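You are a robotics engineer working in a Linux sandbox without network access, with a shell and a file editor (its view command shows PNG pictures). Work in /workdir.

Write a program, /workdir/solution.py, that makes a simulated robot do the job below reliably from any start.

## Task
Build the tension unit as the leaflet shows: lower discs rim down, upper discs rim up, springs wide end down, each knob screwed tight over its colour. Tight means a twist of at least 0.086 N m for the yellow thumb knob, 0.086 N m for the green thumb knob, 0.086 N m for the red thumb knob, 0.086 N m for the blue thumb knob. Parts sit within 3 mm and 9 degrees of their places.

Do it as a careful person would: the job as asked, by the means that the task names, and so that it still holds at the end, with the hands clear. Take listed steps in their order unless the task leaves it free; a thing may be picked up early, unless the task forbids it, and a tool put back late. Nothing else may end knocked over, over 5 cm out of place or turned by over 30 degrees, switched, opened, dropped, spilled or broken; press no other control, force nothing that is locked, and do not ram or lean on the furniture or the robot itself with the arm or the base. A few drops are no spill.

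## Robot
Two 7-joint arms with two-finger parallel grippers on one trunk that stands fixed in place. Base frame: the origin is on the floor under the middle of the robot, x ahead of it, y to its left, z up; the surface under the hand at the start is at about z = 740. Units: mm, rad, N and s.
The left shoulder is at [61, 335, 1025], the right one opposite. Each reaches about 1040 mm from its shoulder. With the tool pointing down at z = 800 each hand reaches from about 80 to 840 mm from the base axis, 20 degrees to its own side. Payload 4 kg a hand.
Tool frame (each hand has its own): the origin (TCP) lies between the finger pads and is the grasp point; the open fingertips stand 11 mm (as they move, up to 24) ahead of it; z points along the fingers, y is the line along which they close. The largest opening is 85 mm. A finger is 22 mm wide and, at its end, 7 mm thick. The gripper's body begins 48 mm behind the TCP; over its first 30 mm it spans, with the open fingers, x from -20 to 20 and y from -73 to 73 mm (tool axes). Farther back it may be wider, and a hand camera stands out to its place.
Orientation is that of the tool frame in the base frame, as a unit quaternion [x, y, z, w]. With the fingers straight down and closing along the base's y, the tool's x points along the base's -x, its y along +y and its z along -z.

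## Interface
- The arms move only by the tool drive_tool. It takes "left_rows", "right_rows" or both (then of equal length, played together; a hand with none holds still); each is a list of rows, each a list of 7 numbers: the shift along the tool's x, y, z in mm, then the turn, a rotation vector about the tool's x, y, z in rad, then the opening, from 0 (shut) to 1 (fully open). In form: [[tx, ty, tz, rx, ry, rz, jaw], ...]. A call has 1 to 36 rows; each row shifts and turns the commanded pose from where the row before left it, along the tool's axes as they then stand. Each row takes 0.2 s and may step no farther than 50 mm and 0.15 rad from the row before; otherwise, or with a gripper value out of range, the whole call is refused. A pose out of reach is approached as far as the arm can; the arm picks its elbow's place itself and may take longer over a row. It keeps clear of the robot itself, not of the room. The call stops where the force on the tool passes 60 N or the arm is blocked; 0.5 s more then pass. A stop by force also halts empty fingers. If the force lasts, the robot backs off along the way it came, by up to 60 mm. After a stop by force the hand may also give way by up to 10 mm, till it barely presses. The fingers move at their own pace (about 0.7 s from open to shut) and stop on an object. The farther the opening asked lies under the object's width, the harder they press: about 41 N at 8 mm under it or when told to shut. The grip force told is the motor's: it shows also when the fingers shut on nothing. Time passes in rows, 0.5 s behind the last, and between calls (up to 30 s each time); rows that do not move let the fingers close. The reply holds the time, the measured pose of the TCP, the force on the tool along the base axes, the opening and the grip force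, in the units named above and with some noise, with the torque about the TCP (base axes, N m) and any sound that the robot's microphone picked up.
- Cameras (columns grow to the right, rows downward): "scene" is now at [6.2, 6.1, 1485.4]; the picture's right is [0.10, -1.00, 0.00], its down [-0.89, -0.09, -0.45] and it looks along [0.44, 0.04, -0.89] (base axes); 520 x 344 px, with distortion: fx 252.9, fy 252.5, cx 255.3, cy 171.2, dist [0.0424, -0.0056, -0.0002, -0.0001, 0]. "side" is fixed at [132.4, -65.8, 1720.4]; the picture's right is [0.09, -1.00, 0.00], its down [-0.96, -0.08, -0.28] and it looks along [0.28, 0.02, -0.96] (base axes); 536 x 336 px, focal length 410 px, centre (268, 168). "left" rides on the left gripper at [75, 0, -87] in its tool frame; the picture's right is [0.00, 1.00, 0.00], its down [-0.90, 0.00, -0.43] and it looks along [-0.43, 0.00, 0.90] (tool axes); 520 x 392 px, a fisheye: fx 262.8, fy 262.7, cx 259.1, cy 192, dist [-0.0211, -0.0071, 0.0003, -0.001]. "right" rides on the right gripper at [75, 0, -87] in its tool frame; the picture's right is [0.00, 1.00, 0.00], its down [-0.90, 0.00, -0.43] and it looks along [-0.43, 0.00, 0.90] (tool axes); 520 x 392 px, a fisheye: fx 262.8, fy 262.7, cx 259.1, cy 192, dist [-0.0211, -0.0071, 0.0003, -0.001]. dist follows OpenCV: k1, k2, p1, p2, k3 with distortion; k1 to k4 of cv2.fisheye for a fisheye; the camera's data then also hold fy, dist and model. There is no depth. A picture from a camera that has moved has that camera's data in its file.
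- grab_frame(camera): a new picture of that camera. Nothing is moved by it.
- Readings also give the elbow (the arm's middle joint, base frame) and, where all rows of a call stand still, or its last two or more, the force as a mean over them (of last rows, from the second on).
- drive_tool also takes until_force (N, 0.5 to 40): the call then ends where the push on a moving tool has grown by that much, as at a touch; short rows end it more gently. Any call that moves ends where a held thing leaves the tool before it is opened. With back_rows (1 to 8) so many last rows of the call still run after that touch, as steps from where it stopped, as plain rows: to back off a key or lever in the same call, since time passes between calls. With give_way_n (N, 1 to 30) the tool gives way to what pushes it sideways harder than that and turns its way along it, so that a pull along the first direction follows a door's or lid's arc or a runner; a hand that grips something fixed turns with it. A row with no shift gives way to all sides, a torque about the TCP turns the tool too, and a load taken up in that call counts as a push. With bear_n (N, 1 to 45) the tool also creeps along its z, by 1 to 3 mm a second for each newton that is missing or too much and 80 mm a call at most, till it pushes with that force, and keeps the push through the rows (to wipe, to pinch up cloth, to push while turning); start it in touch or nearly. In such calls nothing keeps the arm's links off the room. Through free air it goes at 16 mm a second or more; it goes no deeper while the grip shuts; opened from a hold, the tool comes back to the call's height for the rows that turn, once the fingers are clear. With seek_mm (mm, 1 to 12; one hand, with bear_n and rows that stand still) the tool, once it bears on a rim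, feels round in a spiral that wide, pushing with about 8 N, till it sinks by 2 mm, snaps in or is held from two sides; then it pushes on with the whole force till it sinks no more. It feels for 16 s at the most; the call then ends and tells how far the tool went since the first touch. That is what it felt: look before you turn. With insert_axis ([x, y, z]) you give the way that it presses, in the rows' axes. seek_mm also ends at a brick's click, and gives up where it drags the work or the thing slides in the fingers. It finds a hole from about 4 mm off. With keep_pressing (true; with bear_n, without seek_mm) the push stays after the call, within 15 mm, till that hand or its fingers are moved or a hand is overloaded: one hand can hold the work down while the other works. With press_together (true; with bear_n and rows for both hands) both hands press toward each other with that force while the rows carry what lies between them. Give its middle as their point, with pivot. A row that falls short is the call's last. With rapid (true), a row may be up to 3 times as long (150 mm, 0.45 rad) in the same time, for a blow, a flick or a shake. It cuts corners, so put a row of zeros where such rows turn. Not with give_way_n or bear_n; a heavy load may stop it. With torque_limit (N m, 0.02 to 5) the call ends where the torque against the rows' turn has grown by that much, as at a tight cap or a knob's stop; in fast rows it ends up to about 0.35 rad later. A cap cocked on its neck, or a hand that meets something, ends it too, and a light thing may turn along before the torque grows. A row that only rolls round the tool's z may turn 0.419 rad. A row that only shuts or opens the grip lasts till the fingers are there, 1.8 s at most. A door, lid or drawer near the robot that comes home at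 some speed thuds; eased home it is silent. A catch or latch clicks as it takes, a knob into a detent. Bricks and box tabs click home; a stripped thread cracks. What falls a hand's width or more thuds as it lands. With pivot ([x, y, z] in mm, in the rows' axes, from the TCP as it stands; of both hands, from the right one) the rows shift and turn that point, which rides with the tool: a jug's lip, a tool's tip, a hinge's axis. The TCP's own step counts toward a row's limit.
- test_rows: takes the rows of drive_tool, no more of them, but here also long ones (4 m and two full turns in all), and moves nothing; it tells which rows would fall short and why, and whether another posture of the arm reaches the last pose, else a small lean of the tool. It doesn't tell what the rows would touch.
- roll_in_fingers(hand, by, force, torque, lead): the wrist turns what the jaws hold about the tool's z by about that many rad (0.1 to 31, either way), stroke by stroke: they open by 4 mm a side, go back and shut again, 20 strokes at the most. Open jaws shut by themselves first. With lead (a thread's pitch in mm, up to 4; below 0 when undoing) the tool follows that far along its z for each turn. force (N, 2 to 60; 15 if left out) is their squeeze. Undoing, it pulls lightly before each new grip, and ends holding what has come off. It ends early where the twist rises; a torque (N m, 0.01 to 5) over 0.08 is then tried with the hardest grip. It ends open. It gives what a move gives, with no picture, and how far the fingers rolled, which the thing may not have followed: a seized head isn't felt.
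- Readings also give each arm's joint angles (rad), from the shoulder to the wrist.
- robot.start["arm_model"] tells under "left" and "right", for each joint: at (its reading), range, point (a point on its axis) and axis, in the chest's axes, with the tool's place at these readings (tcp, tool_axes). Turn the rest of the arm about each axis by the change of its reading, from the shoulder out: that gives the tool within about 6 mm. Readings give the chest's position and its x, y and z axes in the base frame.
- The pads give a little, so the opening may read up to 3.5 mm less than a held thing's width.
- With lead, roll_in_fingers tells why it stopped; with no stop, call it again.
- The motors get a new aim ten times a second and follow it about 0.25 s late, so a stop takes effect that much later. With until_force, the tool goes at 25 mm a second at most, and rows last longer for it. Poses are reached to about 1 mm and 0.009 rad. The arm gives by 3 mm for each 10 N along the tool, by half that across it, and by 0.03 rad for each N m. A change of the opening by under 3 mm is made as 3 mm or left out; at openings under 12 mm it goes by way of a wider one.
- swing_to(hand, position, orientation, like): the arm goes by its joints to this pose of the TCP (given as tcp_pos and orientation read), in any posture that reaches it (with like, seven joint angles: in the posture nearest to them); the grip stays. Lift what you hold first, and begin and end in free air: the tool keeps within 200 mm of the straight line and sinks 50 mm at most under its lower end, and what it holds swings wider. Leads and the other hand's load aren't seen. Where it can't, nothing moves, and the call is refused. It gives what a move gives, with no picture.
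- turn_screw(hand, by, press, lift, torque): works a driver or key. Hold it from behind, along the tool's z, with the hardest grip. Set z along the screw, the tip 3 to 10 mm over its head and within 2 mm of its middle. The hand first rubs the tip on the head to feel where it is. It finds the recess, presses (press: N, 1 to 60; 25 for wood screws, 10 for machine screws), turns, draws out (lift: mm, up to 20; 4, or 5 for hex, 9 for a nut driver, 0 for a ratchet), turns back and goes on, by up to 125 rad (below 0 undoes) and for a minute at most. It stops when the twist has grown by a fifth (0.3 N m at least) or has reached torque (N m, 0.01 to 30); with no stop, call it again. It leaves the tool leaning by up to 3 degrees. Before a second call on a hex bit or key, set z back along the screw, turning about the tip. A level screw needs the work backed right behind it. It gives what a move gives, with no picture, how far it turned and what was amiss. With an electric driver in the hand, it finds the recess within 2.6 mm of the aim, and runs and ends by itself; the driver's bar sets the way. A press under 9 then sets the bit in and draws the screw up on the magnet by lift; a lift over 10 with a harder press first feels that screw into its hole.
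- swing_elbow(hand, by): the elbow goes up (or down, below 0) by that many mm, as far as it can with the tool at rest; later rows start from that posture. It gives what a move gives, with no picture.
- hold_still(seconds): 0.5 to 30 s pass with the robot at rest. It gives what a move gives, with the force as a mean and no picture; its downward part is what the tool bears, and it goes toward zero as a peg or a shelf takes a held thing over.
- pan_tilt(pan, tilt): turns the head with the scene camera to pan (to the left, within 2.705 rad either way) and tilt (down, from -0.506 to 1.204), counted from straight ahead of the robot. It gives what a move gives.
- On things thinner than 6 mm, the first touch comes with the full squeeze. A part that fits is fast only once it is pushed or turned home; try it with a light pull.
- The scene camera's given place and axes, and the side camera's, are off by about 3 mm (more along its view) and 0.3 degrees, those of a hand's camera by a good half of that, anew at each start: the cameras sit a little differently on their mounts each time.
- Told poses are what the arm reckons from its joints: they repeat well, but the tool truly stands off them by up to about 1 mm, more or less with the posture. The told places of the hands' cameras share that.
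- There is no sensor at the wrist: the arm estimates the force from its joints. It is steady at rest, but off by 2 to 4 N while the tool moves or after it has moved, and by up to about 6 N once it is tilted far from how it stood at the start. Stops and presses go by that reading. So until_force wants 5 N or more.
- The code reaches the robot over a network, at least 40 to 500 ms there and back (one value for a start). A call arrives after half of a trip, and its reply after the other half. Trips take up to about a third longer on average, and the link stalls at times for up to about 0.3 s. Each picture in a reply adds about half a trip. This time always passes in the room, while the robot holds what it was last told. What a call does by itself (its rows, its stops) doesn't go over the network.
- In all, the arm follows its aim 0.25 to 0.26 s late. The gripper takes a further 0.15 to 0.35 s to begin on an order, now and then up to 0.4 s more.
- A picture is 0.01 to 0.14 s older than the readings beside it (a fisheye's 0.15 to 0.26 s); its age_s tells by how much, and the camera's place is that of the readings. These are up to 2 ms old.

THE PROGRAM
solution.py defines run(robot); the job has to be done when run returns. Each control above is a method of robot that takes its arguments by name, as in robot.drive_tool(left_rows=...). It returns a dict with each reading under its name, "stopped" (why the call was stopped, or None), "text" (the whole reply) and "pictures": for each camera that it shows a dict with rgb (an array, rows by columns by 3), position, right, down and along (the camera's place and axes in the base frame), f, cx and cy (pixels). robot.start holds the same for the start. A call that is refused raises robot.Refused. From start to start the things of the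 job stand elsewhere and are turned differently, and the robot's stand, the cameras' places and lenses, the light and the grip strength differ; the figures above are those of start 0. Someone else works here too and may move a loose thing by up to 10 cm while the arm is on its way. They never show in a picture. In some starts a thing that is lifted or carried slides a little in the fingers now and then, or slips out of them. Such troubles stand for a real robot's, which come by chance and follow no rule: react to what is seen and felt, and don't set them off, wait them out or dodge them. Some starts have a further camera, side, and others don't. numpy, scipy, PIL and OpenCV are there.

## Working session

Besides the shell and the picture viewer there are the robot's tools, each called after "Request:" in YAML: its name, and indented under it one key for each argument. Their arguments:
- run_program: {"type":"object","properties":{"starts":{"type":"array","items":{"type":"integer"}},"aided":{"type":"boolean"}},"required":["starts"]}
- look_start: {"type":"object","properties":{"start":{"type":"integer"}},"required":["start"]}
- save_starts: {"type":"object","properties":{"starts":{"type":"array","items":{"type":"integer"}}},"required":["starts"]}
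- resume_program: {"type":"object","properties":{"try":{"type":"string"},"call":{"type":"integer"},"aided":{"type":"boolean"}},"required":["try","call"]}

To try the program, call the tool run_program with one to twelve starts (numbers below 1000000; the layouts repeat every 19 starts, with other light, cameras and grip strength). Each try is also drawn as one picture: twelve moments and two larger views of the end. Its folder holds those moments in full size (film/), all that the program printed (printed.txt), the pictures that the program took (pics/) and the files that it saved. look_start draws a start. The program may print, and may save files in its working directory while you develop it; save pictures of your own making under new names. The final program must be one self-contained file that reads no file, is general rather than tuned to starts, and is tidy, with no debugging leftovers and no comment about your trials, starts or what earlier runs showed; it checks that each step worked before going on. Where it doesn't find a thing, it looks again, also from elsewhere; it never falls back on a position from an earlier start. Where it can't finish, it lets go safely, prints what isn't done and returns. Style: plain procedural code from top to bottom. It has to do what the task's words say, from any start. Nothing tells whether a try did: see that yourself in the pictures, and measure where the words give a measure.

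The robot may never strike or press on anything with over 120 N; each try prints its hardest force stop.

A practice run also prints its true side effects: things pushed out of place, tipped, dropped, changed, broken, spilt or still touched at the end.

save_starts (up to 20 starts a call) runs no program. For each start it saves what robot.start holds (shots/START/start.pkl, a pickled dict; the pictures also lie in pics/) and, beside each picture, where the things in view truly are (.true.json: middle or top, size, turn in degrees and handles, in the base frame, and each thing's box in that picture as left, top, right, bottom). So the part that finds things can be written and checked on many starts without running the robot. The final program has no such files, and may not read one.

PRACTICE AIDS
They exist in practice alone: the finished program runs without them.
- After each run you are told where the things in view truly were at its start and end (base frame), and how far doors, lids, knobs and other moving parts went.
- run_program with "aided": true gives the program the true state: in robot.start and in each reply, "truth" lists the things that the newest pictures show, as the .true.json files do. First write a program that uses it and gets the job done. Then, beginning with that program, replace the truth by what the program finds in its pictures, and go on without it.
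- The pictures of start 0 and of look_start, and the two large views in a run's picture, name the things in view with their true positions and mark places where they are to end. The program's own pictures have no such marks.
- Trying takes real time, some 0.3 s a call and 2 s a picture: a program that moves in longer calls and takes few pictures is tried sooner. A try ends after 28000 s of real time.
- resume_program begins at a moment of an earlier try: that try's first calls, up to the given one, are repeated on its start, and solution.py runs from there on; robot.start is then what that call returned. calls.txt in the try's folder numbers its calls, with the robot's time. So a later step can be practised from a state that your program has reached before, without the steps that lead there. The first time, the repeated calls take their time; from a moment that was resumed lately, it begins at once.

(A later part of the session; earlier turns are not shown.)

```bash
cd /workdir && cat > lg.sh <<'E'
#!/bin/bash
# lg.sh run from to : compact log
sed -e 's/np.float64//g; s/np.float32//g; s/the commanded pose is now the measured one//; s/ drive / /; s/array//g' runs/$1/printed.txt | grep -v '^\.\.\.\.' | awk -v a="${2:-CAL}" -v b="${3:-zzzz}" '$0~a{p=1} p&&$0~b&&!($0~a){exit} p' | cut -c1-${W:-230}
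E
chmod +x lg.sh; ./lg.sh 015_start0 "STEP eye" "STEP lower disc at green"; ./lg.sh 015_start0 "STEP spring at red" | head -70
```

```text
STEP eyelet bar
   hands [(13.1, 'left', True), (22.5, 'right', True)]
   #29 t=61.0 l n=21  [325.6, 235.6, 854.5] yaw 1.732 z(-0.003 -0.000) op 26.4 g 0.0 F [0.8, 0.2, 0.3] Tz 0.07 q7 0.946 
   #30 pic left t=None
   near (([0., 4., 0.]), 0.8)
   #31 t=63.0 l n=3  [335.3, 171.1, 854.4] yaw 1.729 z(-0.002 0.001) op 26.4 g 0.1 F [1.1, 0.5, 0.9] Tz -0.03 q7 0.768 
   #32 pic left t=None
   near (([0., 0., 0.]), 0.92)
   holes [(0.63, ([344.2 , 120.83, 750.  ])), (0.66, ([343.99, 120.55, 750.  ]))]
   holes [(0.69, ([327.64, 223.76, 750.  ])), (0.66, ([327.26, 222.94, 750.  ]))]
   bar [344.09 120.66 749.27 327.28 224.43 747.83] 105.13052348022471
   plan namespace(cost=(6.672445932823715), pose=([335.69, 172.54, 765.  ,   1.73,   0.  ,   0.  ]), pitch=(-0.0), offset=([ 0.  ,  0.  , 21.45]), direct=True)
   #33 t=65.3 l n=4  [335.1, 172.4, 795.4] yaw 1.729 z(-0.004 0.001) op 26.4 g 0.0 F [1.6, -0.4, 0.0] Tz 0.15 q7 0.716 
   #34 t=67.4 l n=7 {'until_force': 12} [335.9, 172.6, 765.1] yaw 1.729 z(-0.002 0.001) op 26.4 g 0.0 F [1.8, 0.7, -0.8] Tz 0.07 q7 0.691 
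   #35 t=68.9 l n=1  [335.9, 172.6, 765.3] yaw 1.732 z(-0.002 0.001) op 12.0 g 40.9 F [1.7, 1.4, 1.1] Tz 0.08 q7 0.691 
   #36 t=72.3 l n=13  [547.5, -9.6, 817.8] yaw 1.576 z(0.001 0.001) op 12.0 g 41.2 F [1.7, -0.2, -0.5] Tz 0.08 q7 0.84 
   hook over
   #37 pic left t=None
   #38 t=74.3 l n=5 {'until_force': 8} [546.6, -10.1, 806.4] yaw 1.574 z(0.001 -0.001) op 12.0 g 40.7 F [0.9, 1.1, 0.1] Tz 0.03 q7 0.836 ['stopped in row 5 (left hand): the force on the tool changed by as much as was asked; the co
   #39 t=75.5 l n=3 {'until_force': 8} [546.3, -10.9, 795.4] yaw 1.574 z(0.000 -0.003) op 12.0 g 41.2 F [-0.7, 0.9, 0.3] Tz 0.05 q7 0.836 
   #40 t=76.8 l n=1  [547.4, -10.9, 795.6] yaw 1.574 z(0.000 -0.003) op 19.9 g 0.0 F [2.9, -0.1, 0.3] Tz 0.14 q7 0.838 
STEP lower disc at yellow
   hands [(13.8, 'left', True), (23.2, 'right', True)]
   #41 t=82.6 l n=23  [547.3, 116.2, 854.1] yaw -0.186 z(0.000 0.000) op 35.9 g 0.1 F [0.6, -0.9, -0.3] Tz 0.2 q7 2.492 
   #42 pic left t=None
   near (([2., 0., 0.]), 0.91)
   #43 t=84.2 l n=3  [558.1, 175.7, 855.0] yaw -0.184 z(0.002 -0.000) op 35.9 g 0.1 F [1.1, 0.6, -0.5] Tz 0.13 q7 2.59 
   #44 pic left t=None
   near (([2., 0., 0.]), 0.9)
   rim -0.125875
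   fit disc [559.18 175.61 759.64] [0. 0. 1.] misfit 0.034 moved [-0.51  0.23  0.64]
   plan namespace(cost=(3.3069209336388794), pose=([559.18, 175.61, 777.64,  -0.19,   0.  ,   0.  ]), pitch=(0.0), offset=([ 0.,  0., 18.]), direct=True)
   #45 t=86.5 l n=4  [559.5, 175.9, 800.1] yaw -0.184 z(0.000 0.000) op 35.9 g 0.2 F [2.4, 0.2, -0.1] Tz 0.14 q7 2.546 
   #46 t=88.1 l n=5 {'until_force': 12} [559.3, 176.1, 777.4] yaw -0.184 z(0.002 -0.000) op 35.9 g 0.1 F [2.4, -0.1, -0.7] Tz 0.12 q7 2.543 
   #47 t=89.4 l n=1  [559.2, 176.1, 777.5] yaw -0.184 z(0.002 -0.000) op 24.9 g 41.0 F [2.4, 0.0, -0.6] Tz 0.12 q7 2.543 
   #48 t=92.1 l n=10  [517.5, 66.3, 833.5] yaw -0.020 z(-0.004 0.002) op 24.9 g 41.3 F [1.8, 0.4, 1.6] Tz -0.04 q7 2.234 
   hook over
   #49 pic left t=None
   #50 t=94.6 l n=8 {'until_force': 8} [517.4, 67.5, 795.7] yaw -0.022 z(-0.004 0.002) op 24.9 g 40.7 F [1.1, 0.7, 1.2] Tz 0.03 q7 2.206 
   #51 t=95.9 l n=1  [517.4, 67.8, 796.4] yaw -0.022 z(0.002 0.004) op 32.9 g 0.1 F [1.0, 0.3, 0.4] Tz 0.29 q7 2.201 
STEP spring at red
   hands [(21.4, 'left', True), (11.3, 'right', True)]
   #162 t=314.0 r n=18  [533.8, -249.0, 853.5] yaw -0.981 z(0.000 0.000) op 27.2 g 0.0 F [0.5, -3.0, -0.3] Tz 0.11 q7 1.375 
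   #163 pic right t=None
   near (([-2.,  4.,  0.]), 0.53)
   #164 t=315.6 r n=3  [497.8, -195.2, 854.0] yaw -0.981 z(0.002 -0.001) op 27.2 g 0.0 F [0.1, -1.4, -1.0] Tz 0.04 q7 1.232 
   #165 pic right t=None
   near (([-4.,  6.,  0.]), 0.86)
   fit spring [ 494.77 -190.71  753.81] [-0. -0. -1.] misfit 0.308 moved [ 1.09 -2.08  1.8 ]
   hands [(17.9, 'left', True), (8.0, 'right', True)]
   #166 t=319.6 r n=11  [459.0, -195.8, 853.4] yaw 0.010 z(-0.004 0.006) op 27.2 g 0.0 F [2.4, -1.6, 1.4] Tz 0.08 q7 2.009 
   #167 pic right t=None
   near (([-2.,  0.,  0.]), 0.55)
   #168 t=321.2 r n=3  [393.8, -196.6, 854.5] yaw 0.008 z(0.004 -0.002) op 27.2 g 0.0 F [-0.4, -1.8, 1.5] Tz 0.1 q7 1.876 
   #169 pic right t=None
   near (([-4.,  2.,  0.]), 0.85)
   fit spring [ 390.72 -196.08  753.65] [-0. -0. -1.] misfit 0.297 moved [ 1.04 -1.45  1.65]
   plan namespace(cost=(265.34764959183246), pose=([ 395.17, -211.29,  767.95,   -1.29,   -0.34,    1.15]), pitch=(1.9415926535897932), offset=([-7.58, -0.  , 19.95]), direct=False)
   #170 t=327.0 r n=20  [395.4, -211.0, 790.7] yaw -1.287 z(-0.260 0.896) op 27.2 g 0.0 F [-2.0, 0.1, 1.2] Tz -0.03 q7 1.854 
   #171 t=328.6 r n=5 {'until_force': 12} [395.0, -211.1, 767.6] yaw -1.285 z(-0.263 0.895) op 27.2 g 0.1 F [0.4, 0.7, 3.1] Tz 0.38 q7 1.876 
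   #172 t=330.1 r n=1  [395.0, -211.3, 768.0] yaw -1.285 z(-0.263 0.895) op 13.7 g 40.7 F [0.9, -0.1, 3.7] Tz 0.34 q7 1.876 
   #173 t=336.0 r n=25  [394.2, -21.6, 801.8] yaw 0.628 z(0.455 0.331) op 13.7 g 41.1 F [0.3, -0.5, 1.3] Tz 0.16 q7 2.704 
   #174 t=338.1 r n=7 {'until_force': 8} [393.7, -20.3, 767.3] yaw 0.628 z(0.455 0.332) op 13.7 g 41.0 F [0.6, -0.9, 0.7] Tz 0.25 q7 2.69 
   #175 t=339.3 r n=1  [393.6, -20.6, 767.1] yaw 0.628 z(0.455 0.332) op 23.2 g 0.0 F [0.5, -0.9, 0.7] Tz 0.24 q7 2.69 
   hands [(14.4, 'left', True), (10.1, 'right', True)]
   #176 t=343.2 r n=13  [460.0, 27.6, 854.3] yaw 0.628 z(0.002 0.001) op 27.2 g 0.0 F [-1.8, -3.0, 0.1] Tz 0.09 q7 2.864 
   #177 pic right t=None
   near (([4.  , 2.  , 2.65]), 0.62)
   #178 t=344.8 r n=3  [407.5, -10.3, 854.1] yaw 0.628 z(0.003 0.003) op 27.2 g 0.0 F [-0.6, -1.5, -0.1] Tz 0.05 q7 2.82 
   #179 pic right t=None
   near (([0.  , 0.  , 2.65]), 0.65)
   fit spring [408.05 -11.28 747.43] [-0.72 -0.37 -0.59] misfit 0.154 moved [ 0.36 -0.66 -4.57]
   plan namespace(cost=(156.25263028506316), pose=([399.51, -15.67, 767.02,   0.48,   0.53,   0.27]), pitch=(-1.6023632935087615), offset=([ 3.14, -0.  , 21.59]), direct=False)
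   #180 t=348.5 r n=10  [399.8, -15.2, 798.4] yaw 0.473 z(0.500 0.254) op 27.2 g 0.1 F [1.3, -1.2, 1.4] Tz 0.09 q7 2.203 
   #181 t=350.6 r n=7 {'until_force': 12} [399.6, -15.5, 766.1] yaw 0.472 z(0.498 0.254) op 27.2 g 0.1 F [0.7, -1.9, 2.4] Tz 0.15 q7 2.194 
   #182 t=351.8 r n=1  [399.1, -15.7, 767.0] yaw 0.477 z(0.504 0.256) op 12.0 g 40.9 F [-0.3, -0.9, 2.4] Tz -0.01 q7 2.201 
   #183 t=357.6 r n=25  [389.0, 19.8, 795.7] yaw -1.206 z(-0.317 0.833) op 12.0 g 40.8 F [-2.3, -1.2, -0.1] Tz -0.05 q7 1.477 
   #184 t=360.2 r n=7 {'until_force': 8} [389.3, 19.9, 763.8] yaw -1.209 z(-0.309 0.829) op 12.0 g 40.6 F [-0.9, -1.6, 2.5] Tz 0.11 q7 1.506 ['stopped in row 7 (right hand): the force on the tool changed by as much as was asked; t
   #185 t=361.1 r n=1 {'until_force': 8} [389.0, 20.0, 764.1] yaw -1.208 z(-0.314 0.829) op 12.0 g 40.4 F [-0.3, -1.1, 8.5] Tz 0.06 q7 1.504 
   #186 t=362.8 r n=1  [388.8, 19.9, 763.9] yaw -1.206 z(-0.315 0.828) op 22.8 g 0.1 F [-1.9, -0.4, 1.2] Tz -0.02 q7 1.504 
   hands [(13.3, 'left', True), (10.4, 'right', True)]
   #187 t=369.1 r n=25  [430.0, 82.0, 853.2] yaw 0.741 z(-0.014 0.014) op 26.8 g 0.0 F [-0.5, -2.6, 0.8] Tz 0.05 q7 2.393 
   #188 pic right t=None
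   near (([-80. ,  -6. ,   0.5]), 0.5)
   hands [(106.4, 'left', True), (106.3, 'right', True)]
   #189 t=373.4 r n=14  [355.3, -0.2, 854.3] yaw -0.554 z(0.112 -0.067) op 26.8 g 0.0 F [0.8, -2.8, 0.6] Tz 0.05 q7 0.937 
   #190 pic right t=None
   near (([72., 10.,  0.]), 0.76)
   hands [(13.2, 'left', True), (10.4, 'right', True)]
   #191 t=377.8 r n=14  [421.3, 87.5, 853.4] yaw 0.760 z(-0.008 0.003) op 26.8 g 0.0 F [-0.2, -2.3, 0.2] Tz 0.09 q7 2.384 
   #192 pic right t=None
   near (([-72., -16.,   0.]), 0.53)
   hands [(103.1, 'left', True), (99.5, 'right', True)]
   #193 t=384.5 r n=26  [274.2, -35.3, 855.2] yaw -1.999 z(0.079 0.186) op 26.8 g 0.1 F [-1.5, -1.2, 0.8] Tz 0.03 q7 -0.25 
   #194 pic right t=None
   near (([ -6., -72.,   0.]), 0.4)
   hands [(141.5, 'left', True), (135.8, 'right', True)]
   #195 t=387.6 r n=8  [304.0, -110.0, 853.6] yaw -1.443 z(0.001 0.004) op 26.8 g 0.1 F [-0.9, -2.4, 1.1] Tz 0.02 q7 0.367 
   #196 pic right t=None
   near (([   0., -114.,    0.]), 0.53)
   hands [(13.2, 'left', True), (10.4, 'right', True)]
   #197 t=393.3 r n=21  [423.1, 85.3, 853.7] yaw 0.756 z(-0.004 -0.001) op 26.8 g 0.1 F [1.6, -4.3, 0.0] Tz 0.01 q7 2.374 
   #198 pic right t=None
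   near (([-74., -14.,   0.]), 0.53)
   hands [(103.1, 'left', True), (99.5, 'right', True)]
   #199 t=400.1 r n=26  [273.6, -34.7, 855.6] yaw -2.001 z(0.087 0.179) op 26.8 g 0.2 F [-0.9, -0.4, 1.2] Tz 0.04 q7 -0.312 
   #200 pic right t=None
   near (([74., 14.,  0.]), 0.68)
   hands [(13.2, 'left', True), (10.4, 'right', True)]
   #201 t=406.8 r n=26  [423.2, 85.6, 853.8] yaw 0.749 z(-0.003 0.001) op 26.8 g 0.0 F [0.8, -2.3, 0.6] Tz 0.05 q7 2.363 
```

```bash
cd /workdir && ls && wc -l src/*.py && cat src/a_head.py src/b_cam.py src/c_move.py
```

```text
dev
lg.sh
mk.sh
pics
runs
shots
solution.py
src
start0
tr.py
v
   59 src/a_head.py
   70 src/b_cam.py
  181 src/c_move.py
   74 src/d_base.py
   37 src/e_colour.py
   61 src/f_find.py
   90 src/g_fit.py
  123 src/h_survey.py
  117 src/i_plan.py
  175 src/j_act.py
   76 src/k_main.py
 1063 total
"""Builds the thread tension unit: eyelet bar, lower discs, upper discs, springs, thumb knobs.

Lengths are in mm and angles in rad, in the robot's base frame. A hand pose is the array
(x, y, z, yaw, lean x, lean y): the downward tool is turned by yaw about the vertical, then
its fingers are swung along the level vector lean.
"""
from types import SimpleNamespace

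import cv2
import numpy as np
from scipy.optimize import least_squares
from scipy.spatial.transform import Rotation

# The robot.
HANDS = ('left', 'right')
SIDE = {'left': 1, 'right': -1}
SHOULDER = {'left': np.array([61., 333., 1025.]), 'right': np.array([61., -333., 1025.])}
WRIST = 309.5           # from the TCP back to the wrist's centre
REACH = 722.            # from the shoulder to the wrist's centre, with some bend left
LAST_JOINT = 2.92       # how far the wrist's roll is used, either way
TIP = 24.               # the nearly shut fingertips stand this far ahead of the TCP
FULL_OPENING = 85.
SET_DOWN_PITCH = -1.1, .6
CAMERA = np.array([75., 0., -87.])
CAMERA_AXES = np.array([[0., 1., 0.], [-.9, 0., -.43], [-.43, 0., .9]])
DOWN = np.diag([-1., 1., -1.])
UP = np.array([0., 0., 1.])

# The unit; heights are above the table.
NOMINAL_TABLE = 740.
TRAY, PLATE, PIN_TOP, POST_TOP = 8., 28., 42., 64.5
POST_PITCH, RING_RADIUS, PINS_BEHIND = 52., 19.4, 29.
BAR_LENGTH, BAR_HOLE = 190., 52.
THREAD_PITCH = 1.
HOVER = 90.             # at this height the gripper and its load clear everything on the table
CELL = 2.               # of the maps of the table

# Per shape: its width and height, how far past its middle the fingertips reach, and the opening
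# with which they come. A profile lists radii along the axis, from the wide end to the narrow one.
SHAPES = {
    'bar': SimpleNamespace(width=12., height=10., depth=3., jaw=26.),
    'disc': SimpleNamespace(width=24.6, height=5., depth=6., jaw=36., profile=((12.3, -1), (12.3, 1))),
    'spring': SimpleNamespace(width=15., height=18., depth=7., jaw=27., profile=((7., -8.7), (5., 8.7))),
    'knob': SimpleNamespace(width=25., height=18., depth=6.5, jaw=38., profile=((12.75, -9), (10.5, 9)))}
KNOBS = ('yellow', 'green', 'red', 'blue')
SHAPES.update({colour: SHAPES['knob'] for colour in KNOBS})
HUES = {'table': (-.155, -.1), 'bench': (-.11, .14), 'wood': (.21, -.34), 'metal': (.02, 0.),
        'yellow': (.08, -.74), 'green': (-.46, -.34), 'red': (.7, -.06), 'blue': (-.25, .42)}

# Where the hands take pictures: (ahead of the base, toward their own side, height, roll, pitch).
CLOSE_STATIONS = [(-5, -15, 115, 2.2, 0), (0, 45, 150, 1., 0), (-15, 0, 115, .2, .35)]
WIDE_STATIONS = {'left': [(0, 40, 240, .2, 0), (-20, 200, 240, .2, 0), (-110, 280, 240, .2, 0), (-110, 60, 240, .2, 0)],
                 'right': [(-100, 60, 240, .2, 0), (5, 240, 240, .2, 0), (-90, 220, 240, .2, 0)]}


class Failed(Exception):
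    """A step did not work."""


# ---------------------------------------------------------------- cameras

def make_view(picture, mount=np.zeros(6)):
    """A picture with its camera; mount corrects the told place by a shift and a turn."""
    u, _, vt = np.linalg.svd(np.array([picture['right'], picture['down'], picture['along']], float))
    axes = u @ vt
    return SimpleNamespace(
        rgb=np.asarray(picture['rgb'], np.float32),
        origin=np.array(picture['position'], float) + mount[:3] @ axes,
        axes=Rotation.from_rotvec(mount[3:]).as_matrix() @ axes,
        focal=np.array([picture['f'], picture.get('fy', picture['f'])]),
        centre=np.array([picture['cx'], picture['cy']]),
        dist=np.array(picture.get('dist', np.zeros(5)), float),
        fisheye=picture.get('model') == 'fisheye')


def project(view, points):
    """The pixels at which points appear."""
    q = (np.asarray(points, float) - view.origin) @ view.axes.T
    radius = np.hypot(q[..., 0], q[..., 1]) + 1e-9
    angle = np.minimum(np.arctan2(radius, q[..., 2]), 1.45)
    r = angle if view.fisheye else np.tan(np.minimum(angle, 1.1))
    k = view.dist
    bend = 1 + r ** 2 * (k[0] + r ** 2 * (k[1] + view.fisheye * r ** 2 * (k[2] + r ** 2 * k[3])))
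    return view.centre + view.focal * q[..., :2] * (r * bend / radius)[..., None]


def rays(view, pixels):
    """The directions in which a hand camera's pixels look."""
    xy = (np.asarray(pixels, float) - view.centre) / view.focal
    radius = np.hypot(xy[..., 0], xy[..., 1]) + 1e-12
    t, k = radius, view.dist
    for _ in range(6):
        t = radius / (1 + t ** 2 * (k[0] + t ** 2 * (k[1] + t ** 2 * (k[2] + t ** 2 * k[3]))))
    return np.concatenate([xy * (np.sin(t) / radius)[..., None], np.cos(t)[..., None]], -1) @ view.axes


def on_level(view, pixels, z):
    """Where the rays of pixels meet the level z."""
    d = rays(view, pixels)
    return view.origin + d * ((z - view.origin[2]) / d[..., 2])[..., None]


def sample(image, pixels):
    """An image's values at a two-dimensional array of pixels; 0 outside of it."""
    pixels = np.asarray(pixels, np.float32)
    return cv2.remap(image, pixels[..., 0], pixels[..., 1], cv2.INTER_LINEAR)


def level_grid(low, high, z, cell):
    """Points on the level z, with x along the rows and y along the columns."""
    x, y = np.meshgrid(np.arange(low[0], high[0], cell), np.arange(low[1], high[1], cell), indexing='ij')
    return np.stack([x, y, np.full_like(x, z)], -1)


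def heading(angle):
    return np.stack([np.cos(angle), np.sin(angle), np.zeros_like(angle)], -1)


def ring_kernel(inner, outer, cell):
    n = int(outer / cell) + 1
    radius = np.hypot(*np.mgrid[-n:n + 1, -n:n + 1]) * cell
    kernel = ((radius >= inner) & (radius <= outer)).astype(np.float32)
    return kernel / kernel.sum()


def saturation(rgb):
    return 1 - rgb.min(-1) / (rgb.max(-1) + 1e-3)


# ---------------------------------------------------------------- arms

def swing(lean):
    return Rotation.from_rotvec([lean[1], -lean[0], 0]).as_matrix()


def tool_axes(pose):
    c, s = np.cos(pose[3]), np.sin(pose[3])
    return swing(pose[4:]) @ [[c, -s, 0], [s, c, 0], [0, 0, 1]] @ DOWN


def make_pose(point, yaw, pitch=0.):
    """A pose whose fingers are swung away from the hand camera's side by pitch."""
    return np.array([*point, yaw, pitch * np.cos(yaw), pitch * np.sin(yaw)], float)


def shifted(pose, by):
    return pose + [*by, 0, 0, 0]


def at_height(pose, z):
    return shifted(pose, (z - pose[2]) * UP)


def azimuth(hand, point):
    return np.arctan2(point[1] - SHOULDER[hand][1], point[0] - SHOULDER[hand][0])


def wrist_yaw(hand, point, roll):
    """The yaw with the wrist rolled that far (0 to 2 pi) from the end of its range."""
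    return azimuth(hand, point) + SIDE[hand] * roll


def stretch(hand, pose):
    """How far the wrist's centre is from the shoulder."""
    return np.linalg.norm(pose[:3] - WRIST * tool_axes(pose)[:, 2] - SHOULDER[hand])


def within_reach(hand, pose):
    """The pose, leant outward until the arm reaches it; past a modest lean it is drawn in."""
    outward = heading(azimuth(hand, pose))
    while stretch(hand, pose) > REACH:
        pose = pose + (np.r_[0, 0, 0, 0, .02 * outward[:2]] if pose[4:] @ outward[:2] < .3 else np.r_[-5 * outward, 0, 0, 0])
    return pose


def measured(job, hand):
    """The TCP's place and axes as last read."""
    return (np.array(job.reading[hand + '_tcp_pos'], float),
            Rotation.from_quat(job.reading[hand + '_orientation']).as_matrix())


def opening(job, hand):
    return job.reading[hand + '_opening']


def last_joint(job, hand):
    """The wrist's roll, counted clockwise from above."""
    return SIDE[hand] * job.reading[hand + '_joint angles'][6]


def adopt_measured(job, hand):
    """Takes the measured pose as the commanded one, as the robot does after a stop."""
    arm = job.arms[hand]
    arm.place, arm.axes = measured(job, hand)
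    fingers = arm.axes[:, 2]
    lean = fingers[:2] / np.sinc(np.arccos(np.clip(-fingers[2], -1, 1)) / np.pi)
    across = swing(lean).T @ arm.axes[:, 1]
    rough = wrist_yaw(hand, arm.place, 2.8) - last_joint(job, hand)
    yaw = rough + (np.arctan2(-across[0], across[1]) - rough + np.pi) % (2 * np.pi) - np.pi
    arm.pose = np.r_[arm.place, yaw, lean]


def drive(job, hand, rows, **options):
    """Plays rows of six numbers with the present jaw; returns why they stopped, if they did."""
    jaw = job.arms[hand].jaw / FULL_OPENING
    rows = [[float(v) for v in row] + [jaw] for row in rows]
    for first in range(0, len(rows), 36):
        job.reading = job.robot.drive_tool(**{hand + '_rows': rows[first:first + 36]}, **options)
        if job.reading['stopped']:
            break
    return job.reading['stopped']


def rows_through(arm, poses, step, turn):
    """Rows along straight lines through poses, with a still row at each corner."""
    rows, place, axes = [], arm.place, arm.axes
    for start, goal in zip([arm.pose, *poses], poses):
        change = goal - start
        count = int(np.ceil(max(np.linalg.norm(change[:3]) / step, np.linalg.norm(change[3:]) / turn)))
        if count or goal is poses[-1]:
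            for pose in np.linspace(start, goal, max(count, 1) + 1)[1:]:
                turned = tool_axes(pose)
                rows.append([*(pose[:3] - place) @ axes, *Rotation.from_matrix(axes.T @ turned).as_rotvec()])
                place, axes = pose[:3], turned
            rows.append([0] * 6)
    return rows[:-1]


def move(job, hand, *poses, jaw=None, step=45., rest=0, **options):
    """Moves through poses; returns whether the last one was reached."""
    arm = job.arms[hand]
    if jaw is not None:
        arm.jaw = jaw
    stopped = drive(job, hand, rows_through(arm, poses, step, .125) + [[0] * 6] * rest, **options)
    place, axes = measured(job, hand)
    arm.pose = poses[-1]
    slack = place - arm.pose[:3]
    turn = Rotation.from_matrix(axes @ tool_axes(arm.pose).T).as_rotvec()
    if stopped or np.linalg.norm(slack) > 4 or np.linalg.norm(turn) > .03:
        adopt_measured(job, hand)
        return False
    arm.place = arm.pose[:3] + .35 * slack
    arm.axes = Rotation.from_rotvec(.35 * turn).as_matrix() @ tool_axes(arm.pose)
    return True


def can_follow(job, hand, poses):
    """Whether the arm has the joints' range to go through poses."""
    rows = [[float(v) for v in row] + [1] for row in rows_through(job.arms[hand], poses, 300, 1.)]
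    return 'fall short' not in job.robot.test_rows(**{hand + '_rows': rows})['text']


def set_jaw(job, hand, width):
    job.arms[hand].jaw = width
    drive(job, hand, [[0] * 6])


def gripper_points(width):
    """Points on the outside of the fingers, the body, the wrist and the camera, in the tool's frame."""
    half = width / 2
    slices = ((11, half + 1, TIP), (11, half + 7, TIP), (11, half + 10, 5), (13, half + 22, -15),
              (18, half + 36, -32), (20, 73, -48), (36, 55, -85))
    points = [(x * sx, y * sy, z) for x, y, z in slices for sx in (-1, 0, 1) for sy in (-1, 1)]
    points += [48 * spoke + z * UP for spoke in heading(np.arange(8) * np.pi / 4) for z in (-140, -200, -260)]
    points += [CAMERA + [x, y, z] for x, z in ((-18, 8), (20, 8), (30, -25)) for y in (-25, 25)]
    return np.array(points)


def lowest(pose):
    """The level of the gripper's lowest point."""
    return pose[2] + (gripper_points(40) @ tool_axes(pose)[2]).min()


def over(job, pose):
    """The pose, raised if need be so that the gripper clears everything on the table."""
    return shifted(pose, max(job.table + HOVER - lowest(pose), 0) * UP)


def way_to(job, hand, goal):
    """Poses that lead over everything to above a goal, and round the leaflets behind the base."""
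    start, goal = over(job, job.arms[hand].pose), over(job, goal)
    way = [start, goal]
    if np.linalg.norm(goal[:2] - start[:2]) > 80 or abs(goal[3] - start[3]) > .5:
        way[1:1] = [shifted(pose, [min(job.base[0] + 5 - pose[0], 0), 0, 0]) for pose in way]
    if np.linalg.norm(start[4:]) + np.linalg.norm(goal[4:]) > .5:
        way.insert(len(way) // 2, over(job, (way[len(way) // 2 - 1] + way[len(way) // 2]) / 2))
    return [within_reach(hand, pose) for pose in way]


def travel(job, hand, goal, **options):
    return move(job, hand, *way_to(job, hand, goal), **options)


def park(job, hand):
    """Lifts a hand and takes it to its own side, out of the other one's way."""
    place = np.array([290., SIDE[hand] * 590., job.table + 270])
    if np.linalg.norm(job.arms[hand].pose[:3] - place) > 20:
        travel(job, hand, make_pose(place, wrist_yaw(hand, place, .6)))


def change_to(job, hand):
    """Makes a hand the working one."""
    job.hand = hand
    park(job, 'left' if hand == 'right' else 'right')


def take_picture(job, hand):
    return job.robot.grab_frame(camera=hand)['pictures'][hand]
```

```bash
cd /workdir && cat src/d_base.py src/e_colour.py src/f_find.py
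```

```text
# ---------------------------------------------------------------- the base

def post_places(base):
    """The four rings' centres from the base's (x, y, z, yaw), leftmost first."""
    return base[:3] + np.outer([1.5, .5, -.5, -1.5], POST_PITCH * heading(base[3] + np.pi / 2))


def spot_base(view):
    """The best match of four coloured rings in a row on white: its score and (x, y, z, yaw)."""
    cell = 2.
    grid = level_grid((250, -350), (860, 560), NOMINAL_TABLE + PLATE, cell)
    brightness = view.rgb.min(-1)
    low, high = np.percentile(brightness, [88, 97])
    white = np.median(view.rgb[(brightness >= low) & (brightness <= high)], 0)
    top = sample(view.rgb, project(view, grid)) / white
    colourful = saturation(top) * (top.max(-1) > .2)
    pale = np.minimum(top.min(-1), .8) * (colourful < .25)
    ring = (cv2.filter2D(np.minimum(colourful, .6), -1, ring_kernel(9, 17, cell))
            + cv2.filter2D(pale, -1, ring_kernel(22, 29, cell)))
    best = 0, None
    for yaw in np.radians(np.arange(-40, 41, 2)):
        row = np.min([cv2.warpAffine(ring, np.float32([[1, 0, -dy], [0, 1, -dx]]), ring.shape[::-1])
                      for dx, dy, _ in post_places(np.array([0, 0, 0, yaw])) / cell], 0)
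        if row.max() > best[0]:
            best = row.max(), np.r_[grid[np.unravel_index(row.argmax(), row.shape)], yaw]
    return best


def ring_edges(view, base, span):
    """Pixels on the rings' outlines, found within span of where base puts them, and their rings."""
    spokes = heading(np.linspace(0, 2 * np.pi, 60, endpoint=False))
    radii = RING_RADIUS + np.arange(-span, span + .1, .2)
    pixels, rings = [], []
    for index, centre in enumerate(post_places(base)):
        rgb = sample(view.rgb, project(view, centre + spokes[:, None] * radii[:, None]))
        inner, outer = rgb[:, :4].mean(1), rgb[:, -4:].mean(1)
        clean = (saturation(inner) > saturation(outer) + .2) & (outer.min(1) > inner.min(1) + 40)
        paleness = rgb.min(-1)
        share = (paleness - inner.min(1)[:, None]) / (outer.min(1) - inner.min(1) + 1e-3)[:, None]
        edge = radii[-1] + .1 - .2 * np.clip(share, -.1, 1.1).sum(1)
        pixels.append(project(view, centre + spokes * edge[:, None])[clean])
        rings += [index] * clean.sum()
    return np.concatenate(pixels), np.array(rings, int)


def tempered(residuals, scale):
    """Residuals whose squares count ever less beyond scale, so that outliers do little harm."""
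    return np.sign(residuals) * scale * np.sqrt(np.log1p((residuals / scale) ** 2))


def fit_base(pictures, base):
    """The base's pose and the camera's mounting error that explain the rings in all pictures."""
    x = np.r_[base, np.zeros(7)]
    for span in (7, 4, 3, 3):
        edges = [ring_edges(make_view(picture, x[4:10]), x[:4], span) for picture in pictures]
        if sum(len(rings) > 100 for _, rings in edges) < 3:
            raise Failed('the rings of the base are not seen')

        def gaps(x):
            return np.concatenate([
                np.linalg.norm(on_level(make_view({**picture, 'rgb': 0}, x[4:10]), pixels, x[2])
                               - post_places(x[:4])[rings], axis=1) - RING_RADIUS - x[10]
                for picture, (pixels, rings) in zip(pictures, edges)])

        def misfit(x):
            return np.r_[tempered(gaps(x), span / 6) / 2.2, x[4:7] / [1.5, 1.5, 3.5], x[7:10] / .0035,
                         tempered(x[2] - NOMINAL_TABLE - PLATE, 1.) / .7]

        x = least_squares(misfit, x, x_scale=[1, 1, 1, .01, 1, 1, 1, .01, .01, .01, 1]).x
    if np.median(abs(gaps(x))) > .6:
        raise Failed('the rings of the base do not fit')
    return x[:4], x[4:10]


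# ---------------------------------------------------------------- colours

def chroma(rgb):
    """Red and blue against green, on a scale that does not depend on the exposure."""
    logs = np.log(rgb + 4)
    return logs[..., ::2] - logs[..., 1:2]


def colour_cast(views, base):
    """How far a camera shows the bare table before the base from its usual hue."""
    strip = level_grid(base[:2] - [190, 150], base[:2] + [-60, 150], base[2] - PLATE, 4)
    hues = np.concatenate([chroma(sample(view.rgb, project(view, strip))).reshape(-1, 2) for view in views])
    return np.median(hues[hues[:, 0] < -.02], 0) - HUES['table']


def past_fingers(view, width):
    """The pixels of a hand camera that show neither the gripper nor the rim of the lens."""
    pixels = np.moveaxis(np.indices(view.rgb.shape[1::-1]), 0, -1).swapaxes(0, 1)
    local = rays(view, pixels) @ view.axes.T
    direction = local @ CAMERA_AXES
    x, y, _ = np.moveaxis(CAMERA + direction * ((TIP - CAMERA[2]) / np.maximum(direction[..., 2:], .01)), -1, 0)
    return ((x > 14) | ((abs(y) < width / 2 - 2) & (x > -45))) & (local[..., 2] > .47)


def classify(view, cast, width):
    """Adds maps of how much each pixel looks like each material; glaring white counts as metal."""
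    rgb = cv2.GaussianBlur(view.rgb, (0, 0), .6)
    hue = (chroma(rgb) - cast) * np.clip((250 - rgb.min(-1, keepdims=True)) / 50, 0, 1)
    gaps = np.array([np.linalg.norm(hue - usual, axis=-1) for usual in HUES.values()], np.float32)
    shares = np.exp((gaps.min(0) - gaps) / .04)
    seen = past_fingers(view, width).astype(np.float32)
    maps = dict(zip(HUES, seen * shares / shares.sum(0)))
    maps['table'] += maps.pop('bench')
    view.maps = {**maps, 'floor': maps['table'] + maps['wood'], 'seen': seen, 'light': rgb.mean(-1)}
    return view


# ---------------------------------------------------------------- finding parts

def top_view(views, grid, name):
    """A map's values at the points of a grid, as a mean in which near views count most."""
    total, weights = 0, 1e-9
    for view in views:
        pixels = project(view, grid)
        weight = (sample(view.maps['seen'], pixels) > .99) * (200 / np.linalg.norm(grid - view.origin, axis=-1)) ** 6
        total, weights = total + weight * sample(view.maps[name], pixels), weights + weight
    return (total / weights).astype(np.float32)


def ring_mean(image, inner, outer):
    return cv2.filter2D(image, -1, ring_kernel(inner, outer, CELL))


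def spot_round(views, kind, low, high, table):
    """Likely places of a kind of round part between two corners: its material with bare floor round it."""
    grid = level_grid(low, high, table + (19 if kind == 'disc' else 12), CELL)
    inner, outer, clear = {'disc': (6, 10.5, 16), 'spring': (0, 4.5, 12)}.get(kind, (0, 9, 17))
    floor, wood, seen, light = (top_view(views, grid, name) for name in ('floor', 'wood', 'seen', 'light'))
    around = ring_mean(seen, clear, clear + 5) + .05
    score = ring_mean(top_view(views, grid, kind if kind in KNOBS else 'metal'), inner, outer)
    score *= ring_mean(floor, clear, clear + 5) / around
    if kind == 'spring':
        score *= np.clip(4 - 4 * ring_mean(light, 0, outer) * around / (ring_mean(light, clear, clear + 5) + 1), 0, 1)
    peaks = (score == cv2.dilate(score, np.ones((11, 11)))) & (score > (.62 if kind == 'disc' else .4))
    wood = ring_mean(wood, clear, clear + 5) / around
    return [SimpleNamespace(kind=kind, place=grid[i, j], axis=None, score=score[i, j], on_tray=wood[i, j] > .4)
            for i, j in np.argwhere(peaks)]


def spot_bar(views, low, high, table):
    """The likeliest place of the bar between two corners: a strip of metal with bare floor on both sides."""
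    grid = level_grid(np.subtract(low, 100), np.add(high, 100), table + SHAPES['bar'].height, CELL)
    metal, floor, seen = (top_view(views, grid, name) for name in ('metal', 'floor', 'seen'))
    offsets = np.moveaxis(np.mgrid[-55:56, -55:56], 0, -1) * CELL
    best = SimpleNamespace(score=0)
    for yaw in np.radians(np.arange(0, 180, 3)):
        along, across = abs(offsets @ heading(yaw)[:2]), abs(offsets @ heading(yaw + np.pi / 2)[:2])
        strip = (along < BAR_LENGTH / 2 - 3) & (across < 4.5)
        border = (along < BAR_LENGTH / 2 + 14) & (across < 16) & ((along > BAR_LENGTH / 2 + 4) | (across > 11))
        strip, border = (mask.astype(np.float32) / mask.sum() for mask in (strip, border))
        score = cv2.filter2D(metal + .6 * (1 - seen), -1, strip) * cv2.filter2D(floor + .6 * (1 - seen), -1, border)
        score = score[50:-50, 50:-50]
        if score.max() > best.score:
            place = grid[50:, 50:][np.unravel_index(score.argmax(), score.shape)] - UP * SHAPES['bar'].height / 2
            best = SimpleNamespace(kind='bar', place=place, axis=None, yaw=yaw, score=score.max(), on_tray=False)
    return [best] if best.score > .55 else []


def spot(job, views, kind, low, high):
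    """Likely places of a kind of loose part between two corners."""
    found = spot_bar(views, low, high, job.table) if kind == 'bar' else spot_round(views, kind, low, high, job.table)
    return [part for part in found if not any(apart(part, other) < 15 for other in job.foreign)]


def apart(part, other):
    return np.linalg.norm(part.place[:2] - other.place[:2])
```

```bash
cd /workdir && cat src/g_fit.py src/h_survey.py
```

```text
def outline_points(kind, centre, axis):
    """Points on the circles that bound a round part."""
    across = np.linalg.svd(axis[None])[2][1:]
    spokes = heading(np.linspace(0, 2 * np.pi, 20, endpoint=False))[:, :2] @ across
    return np.concatenate([centre + along * axis + radius * spokes for radius, along in SHAPES[kind].profile])


def fit_outline(views, kind, place, table):
    """The centre and axis with which a round part best covers its material in the views, and the misfit."""
    normals = heading(np.linspace(0, 2 * np.pi, 24, endpoint=False))[:, :2].T
    windows = []
    for view in views:
        size = (20 if kind == 'spring' else 24) * view.focal[0] / np.linalg.norm(place - view.origin)
        steps = np.arange(-size, size, 1.5)
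        pixels = np.stack(np.meshgrid(steps, steps), -1) + project(view, place)
        seen = sample(view.maps['seen'], pixels) > .99
        share = sample(view.maps[kind if kind in KNOBS else 'metal'], pixels)
        if kind == 'disc':
            share = cv2.morphologyEx(share, cv2.MORPH_CLOSE, np.uint8(ring_kernel(0, 4.5, 1) > 0))
        windows.append((view, pixels[seen] @ normals, share[seen]))

    def misfit(x, turn):
        points = outline_points(kind, x[:3], turn @ swing(x[3:5]) @ UP)
        gaps = [np.clip(.5 + x[5] - (reach - (project(view, points) @ normals).max(0)).max(1) / 2, 0, 1) - share
                for view, reach, share in windows]
        return np.concatenate(gaps + [[x[5], min(points[:, 2].min() - table, 0) / 2]])

    starts = [[0, 0]] if kind == 'disc' else [[0, 0], [np.pi, 0], *(np.pi / 2 * heading(np.arange(6) * np.pi / 3))]
    fits = [(least_squares(misfit, np.r_[place, 0, 0, 0], args=(turn,), x_scale=[1, 1, 1, .1, .1, .3], ftol=1e-3,
                           max_nfev=20), turn) for turn in map(swing, starts)]
    fit, turn = min(fits, key=lambda pair: pair[0].cost)
    return fit.x[:3], turn @ swing(fit.x[3:5]) @ UP, 2 * fit.cost / (sum(share.sum() for _, _, share in windows) + 1)


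def rim_contrast(views, centre, axis):
    """How much brighter a disc's edge is than the band within it: a rim that stands up shows so."""
    spokes = (outline_points('disc', np.zeros(3), axis)[:20] + axis) / SHAPES['disc'].profile[0][0]
    rings = centre + spokes[:, None] * np.array([10., 10.5, 11.5, 12.])[:, None]
    blue = np.log(np.concatenate([sample(view.rgb, project(view, rings))[..., 2] for view in views]) + 4)
    return np.median(blue[:, 2:].mean(1) - blue[:, :2].mean(1))


def measure_round(views, part, table):
    """Sets a round part's place and axis from close views; returns whether it looks as it should."""
    place, axis, misfit = fit_outline(views, part.kind, part.place, table)
    if abs(axis[2]) > np.cos(.25 if part.kind == 'disc' else .15):
        axis = np.sign(axis[2]) * UP
    if part.kind == 'disc':
        contrast = rim_contrast(views, place, axis)
        print('   rim', contrast)
        axis = axis * np.sign(axis[2]) * (-1 if contrast > -.06 else 1)
        place = place + 1.8 * axis
    print('   fit', part.kind, place, axis, 'misfit %.3f' % misfit, 'moved', place - part.place)
    part.place, part.axis = place, axis
    return misfit < .3 and table - 2 < place[2] < table + 55


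def find_hole(view, place, yaw):
    """The pixel of the darkest dot on the bar near a place, and how dark it is."""
    along, across = np.meshgrid(np.arange(-16, 16.1, .25), np.arange(-8, 8.1, .25), indexing='ij')
    pixels = project(view, place + along[..., None] * heading(yaw) + across[..., None] * heading(yaw + np.pi / 2))
    light = cv2.GaussianBlur(sample(view.maps['light'], pixels), (0, 0), 4)
    flanks = np.minimum.reduce([np.roll(light, 22, 0), np.roll(light, -22, 0), np.roll(light, 17, 1), np.roll(light, -17, 1)])
    darkness = ((flanks - light) / (flanks + 10) * (sample(view.maps['seen'], pixels) > .99))[22:-22, 17:-17]
    index = np.unravel_index(darkness.argmax(), darkness.shape)
    return pixels[22:, 17:][index], darkness[index]


def measure_bar(views, part, table):
    """Sets the bar's place, yaw and upward axis from its two holes; returns whether they were seen."""
    holes = []
    for end in (-1, 1):
        guess = part.place + end * BAR_HOLE * heading(part.yaw) + UP * SHAPES['bar'].height / 2
        dots = [(view, *find_hole(view, guess, part.yaw)) for view in views]
        print('   holes', [(round(float(d), 2), on_level(v, p, guess[2])) for v, p, d in dots])
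        dots = [(view, pixel) for view, pixel, darkness in dots if darkness > .15]
        if not dots:
            return False
        holes.append(least_squares(lambda x: np.concatenate(
            [project(view, x) - pixel for view, pixel in dots] + [[(x[2] - guess[2]) / 20]]), guess).x)
    holes = np.array(holes)
    print('   bar', holes.ravel(), np.linalg.norm(holes[1] - holes[0]))
    along = holes[1] - holes[0]
    part.yaw = np.arctan2(along[1], along[0])
    slope = along[2] / np.linalg.norm(along)
    part.axis = UP if abs(slope) < .06 else UP * np.sqrt(1 - slope ** 2) - slope * heading(part.yaw)
    part.place = holes.mean(0) - part.axis * SHAPES['bar'].height / 2
    return abs(np.linalg.norm(along) - 2 * BAR_HOLE) < 3


# ---------------------------------------------------------------- looking over the table

def look(job, hand):
    arm = job.arms[hand]
    return classify(make_view(take_picture(job, hand), arm.mount), arm.cast, opening(job, hand))


def photograph(job, hand, stations):
    """Pictures from stations given as (ahead of the base, aside, height, roll, pitch)."""
    pictures = []
    for ahead, aside, height, roll, pitch in stations:
        point = np.array([job.base[0] + ahead, job.base[1] + SIDE[hand] * aside, job.table + height])
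        travel(job, hand, make_pose(point, wrist_yaw(hand, point, roll), pitch), jaw=FULL_OPENING, rest=1)
        pictures.append(take_picture(job, hand))
    return pictures


def find_base(job):
    """A first place for the base: from the pictures at the start, else by turning the head."""
    pictures = list(job.robot.start['pictures'].values())
    for pan in (.3, 0., .6, -.3, None):
        score, base = max((spot_base(make_view(picture)) for picture in pictures), key=lambda match: match[0])
        if score > 1:
            return base
        if pan is not None:
            job.robot.pan_tilt(pan=pan, tilt=1.)
            pictures = [take_picture(job, 'scene')]
    raise Failed('the base is not found')


def calibrate(job, hand):
    """Learns where this arm finds the base and its own camera; returns its views of the table."""
    change_to(job, hand)
    arm = job.arms[hand]
    pictures = photograph(job, hand, CLOSE_STATIONS + WIDE_STATIONS[hand])
    matches = sorted((spot_base(make_view(picture)) for picture in pictures[:4]), key=lambda match: -match[0])
    arm.base, arm.mount = fit_base(pictures, np.median([base for _, base in matches[:3]], 0))
    print('CAL', hand, arm.base, np.degrees(arm.base[3]), arm.mount[:3], np.degrees(arm.mount[3:]))
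    views = [make_view(picture, arm.mount) for picture in pictures]
    arm.cast = colour_cast(views, arm.base)
    return [classify(view, arm.cast, FULL_OPENING) for view in views]


def ring_colours(views, base):
    """The colour round each post, leftmost first."""
    rings = post_places(base)[:, None] + 14 * heading(np.linspace(0, 2 * np.pi, 24))
    shares = [top_view(views, rings, colour).mean(1) for colour in KNOBS]
    colours = [KNOBS[index] for index in np.argmax(shares, 0)]
    if len(set(colours)) < 4:
        raise Failed('the colours of the rings are not clear')
    return colours


def map_floor(job, views, centre, radius):
    """Notes, near a centre, where the views show the bare table, a tray or some thing."""
    seen, table = top_view(views, job.grid, 'seen'), top_view(views, job.grid, 'table')
    wood = top_view(views, job.grid + TRAY * UP, 'wood')
    fresh = (seen > .9) & (np.linalg.norm(job.grid[..., :2] - centre[:2], axis=-1) < radius)
    job.relief[fresh] = np.where(table > .35, 0, np.where(wood > .35, TRAY, 25))[fresh]


def map_tall_things(job, views):
    """Heights of the base and of the wide things behind it, which are leaflets that lean back."""
    local = (job.grid - job.base[:3]) @ np.array([heading(job.base[3]), heading(job.base[3] + np.pi / 2)]).T
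    ahead, aside = local[..., 0], abs(local[..., 1])
    covered = (job.relief > TRAY) & (np.max([top_view([view], job.grid, 'table') for view in views], 0) < .5)
    feet = cv2.morphologyEx(np.uint8(covered & (ahead > 55)), cv2.MORPH_OPEN, np.ones((7, 31)))
    tall = np.minimum(2.2 * CELL * np.maximum.accumulate(feet).cumsum(0), 270)
    tall[(abs(ahead - 5) < 38) & (aside < 114)] = PLATE
    tall[(abs(ahead - PINS_BEHIND) < 7) & (aside < BAR_LENGTH / 2)] = PLATE + 20
    for post in post_places(job.base):
        tall[np.linalg.norm(job.grid[..., :2] - post[:2], axis=-1) < 13] = POST_TOP + 12
    return tall


def list_parts(job, views, kinds):
    corners = job.grid[0, 0], job.grid[-1, -1]
    return [part for kind in kinds for part in spot(job, views, kind, corners[0][:2], corners[1][:2])]


def survey(job):
    """Finds the base, the parts and what stands in the way; sets aside what only looks like a part."""
    job.base = find_base(job)
    views = []
    for hand in ('right', 'left'):
        views += calibrate(job, hand)
        job.base = job.arms[hand].base
    job.table = np.mean([arm.base[2] for arm in job.arms.values()]) - PLATE
    job.colours = ring_colours(views, job.base)
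    job.grid = level_grid(job.base[:2] - [260, 420], job.base[:2] + [300, 480], job.table, CELL)
    job.relief = np.zeros(job.grid.shape[:2])
    map_floor(job, views, job.base, np.inf)
    job.tall = map_tall_things(job, views)
    job.parts = list_parts(job, views, ('bar', 'disc', 'spring') + KNOBS)
    for kind, count in (('disc', 8), ('spring', 4), *zip(KNOBS, [1] * 4)):
        alike = [part for part in job.parts if part.kind == kind]
        trayed = [part for part in alike if part.on_tray and count > 1]
        alike.sort(key=lambda part: min((apart(part, other) for other in trayed), default=0) / 500 - part.score)
        for part in alike[count:]:
            forget(job, part)
            job.foreign.append(part)
    for part in job.parts: print('PART', part.kind, part.place, '%.2f' % part.score, part.on_tray)
    for part in job.foreign: print('FOREIGN', part.kind, part.place, '%.2f' % part.score)


def search(job, hand, kind):
    """Looks over one hand's half of the table anew for a kind of part."""
    change_to(job, hand)
    arm = job.arms[hand]
    views = [classify(make_view(picture, arm.mount), arm.cast, FULL_OPENING)
             for picture in photograph(job, hand, WIDE_STATIONS[hand])]
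    note(job, list_parts(job, views, [kind]))


def note(job, found):
    job.parts += [part for part in found
                  if not any(known.kind == part.kind and apart(known, part) < 15 for known in job.parts)]


def forget(job, part):
    job.parts = [known for known in job.parts if known is not part]
```

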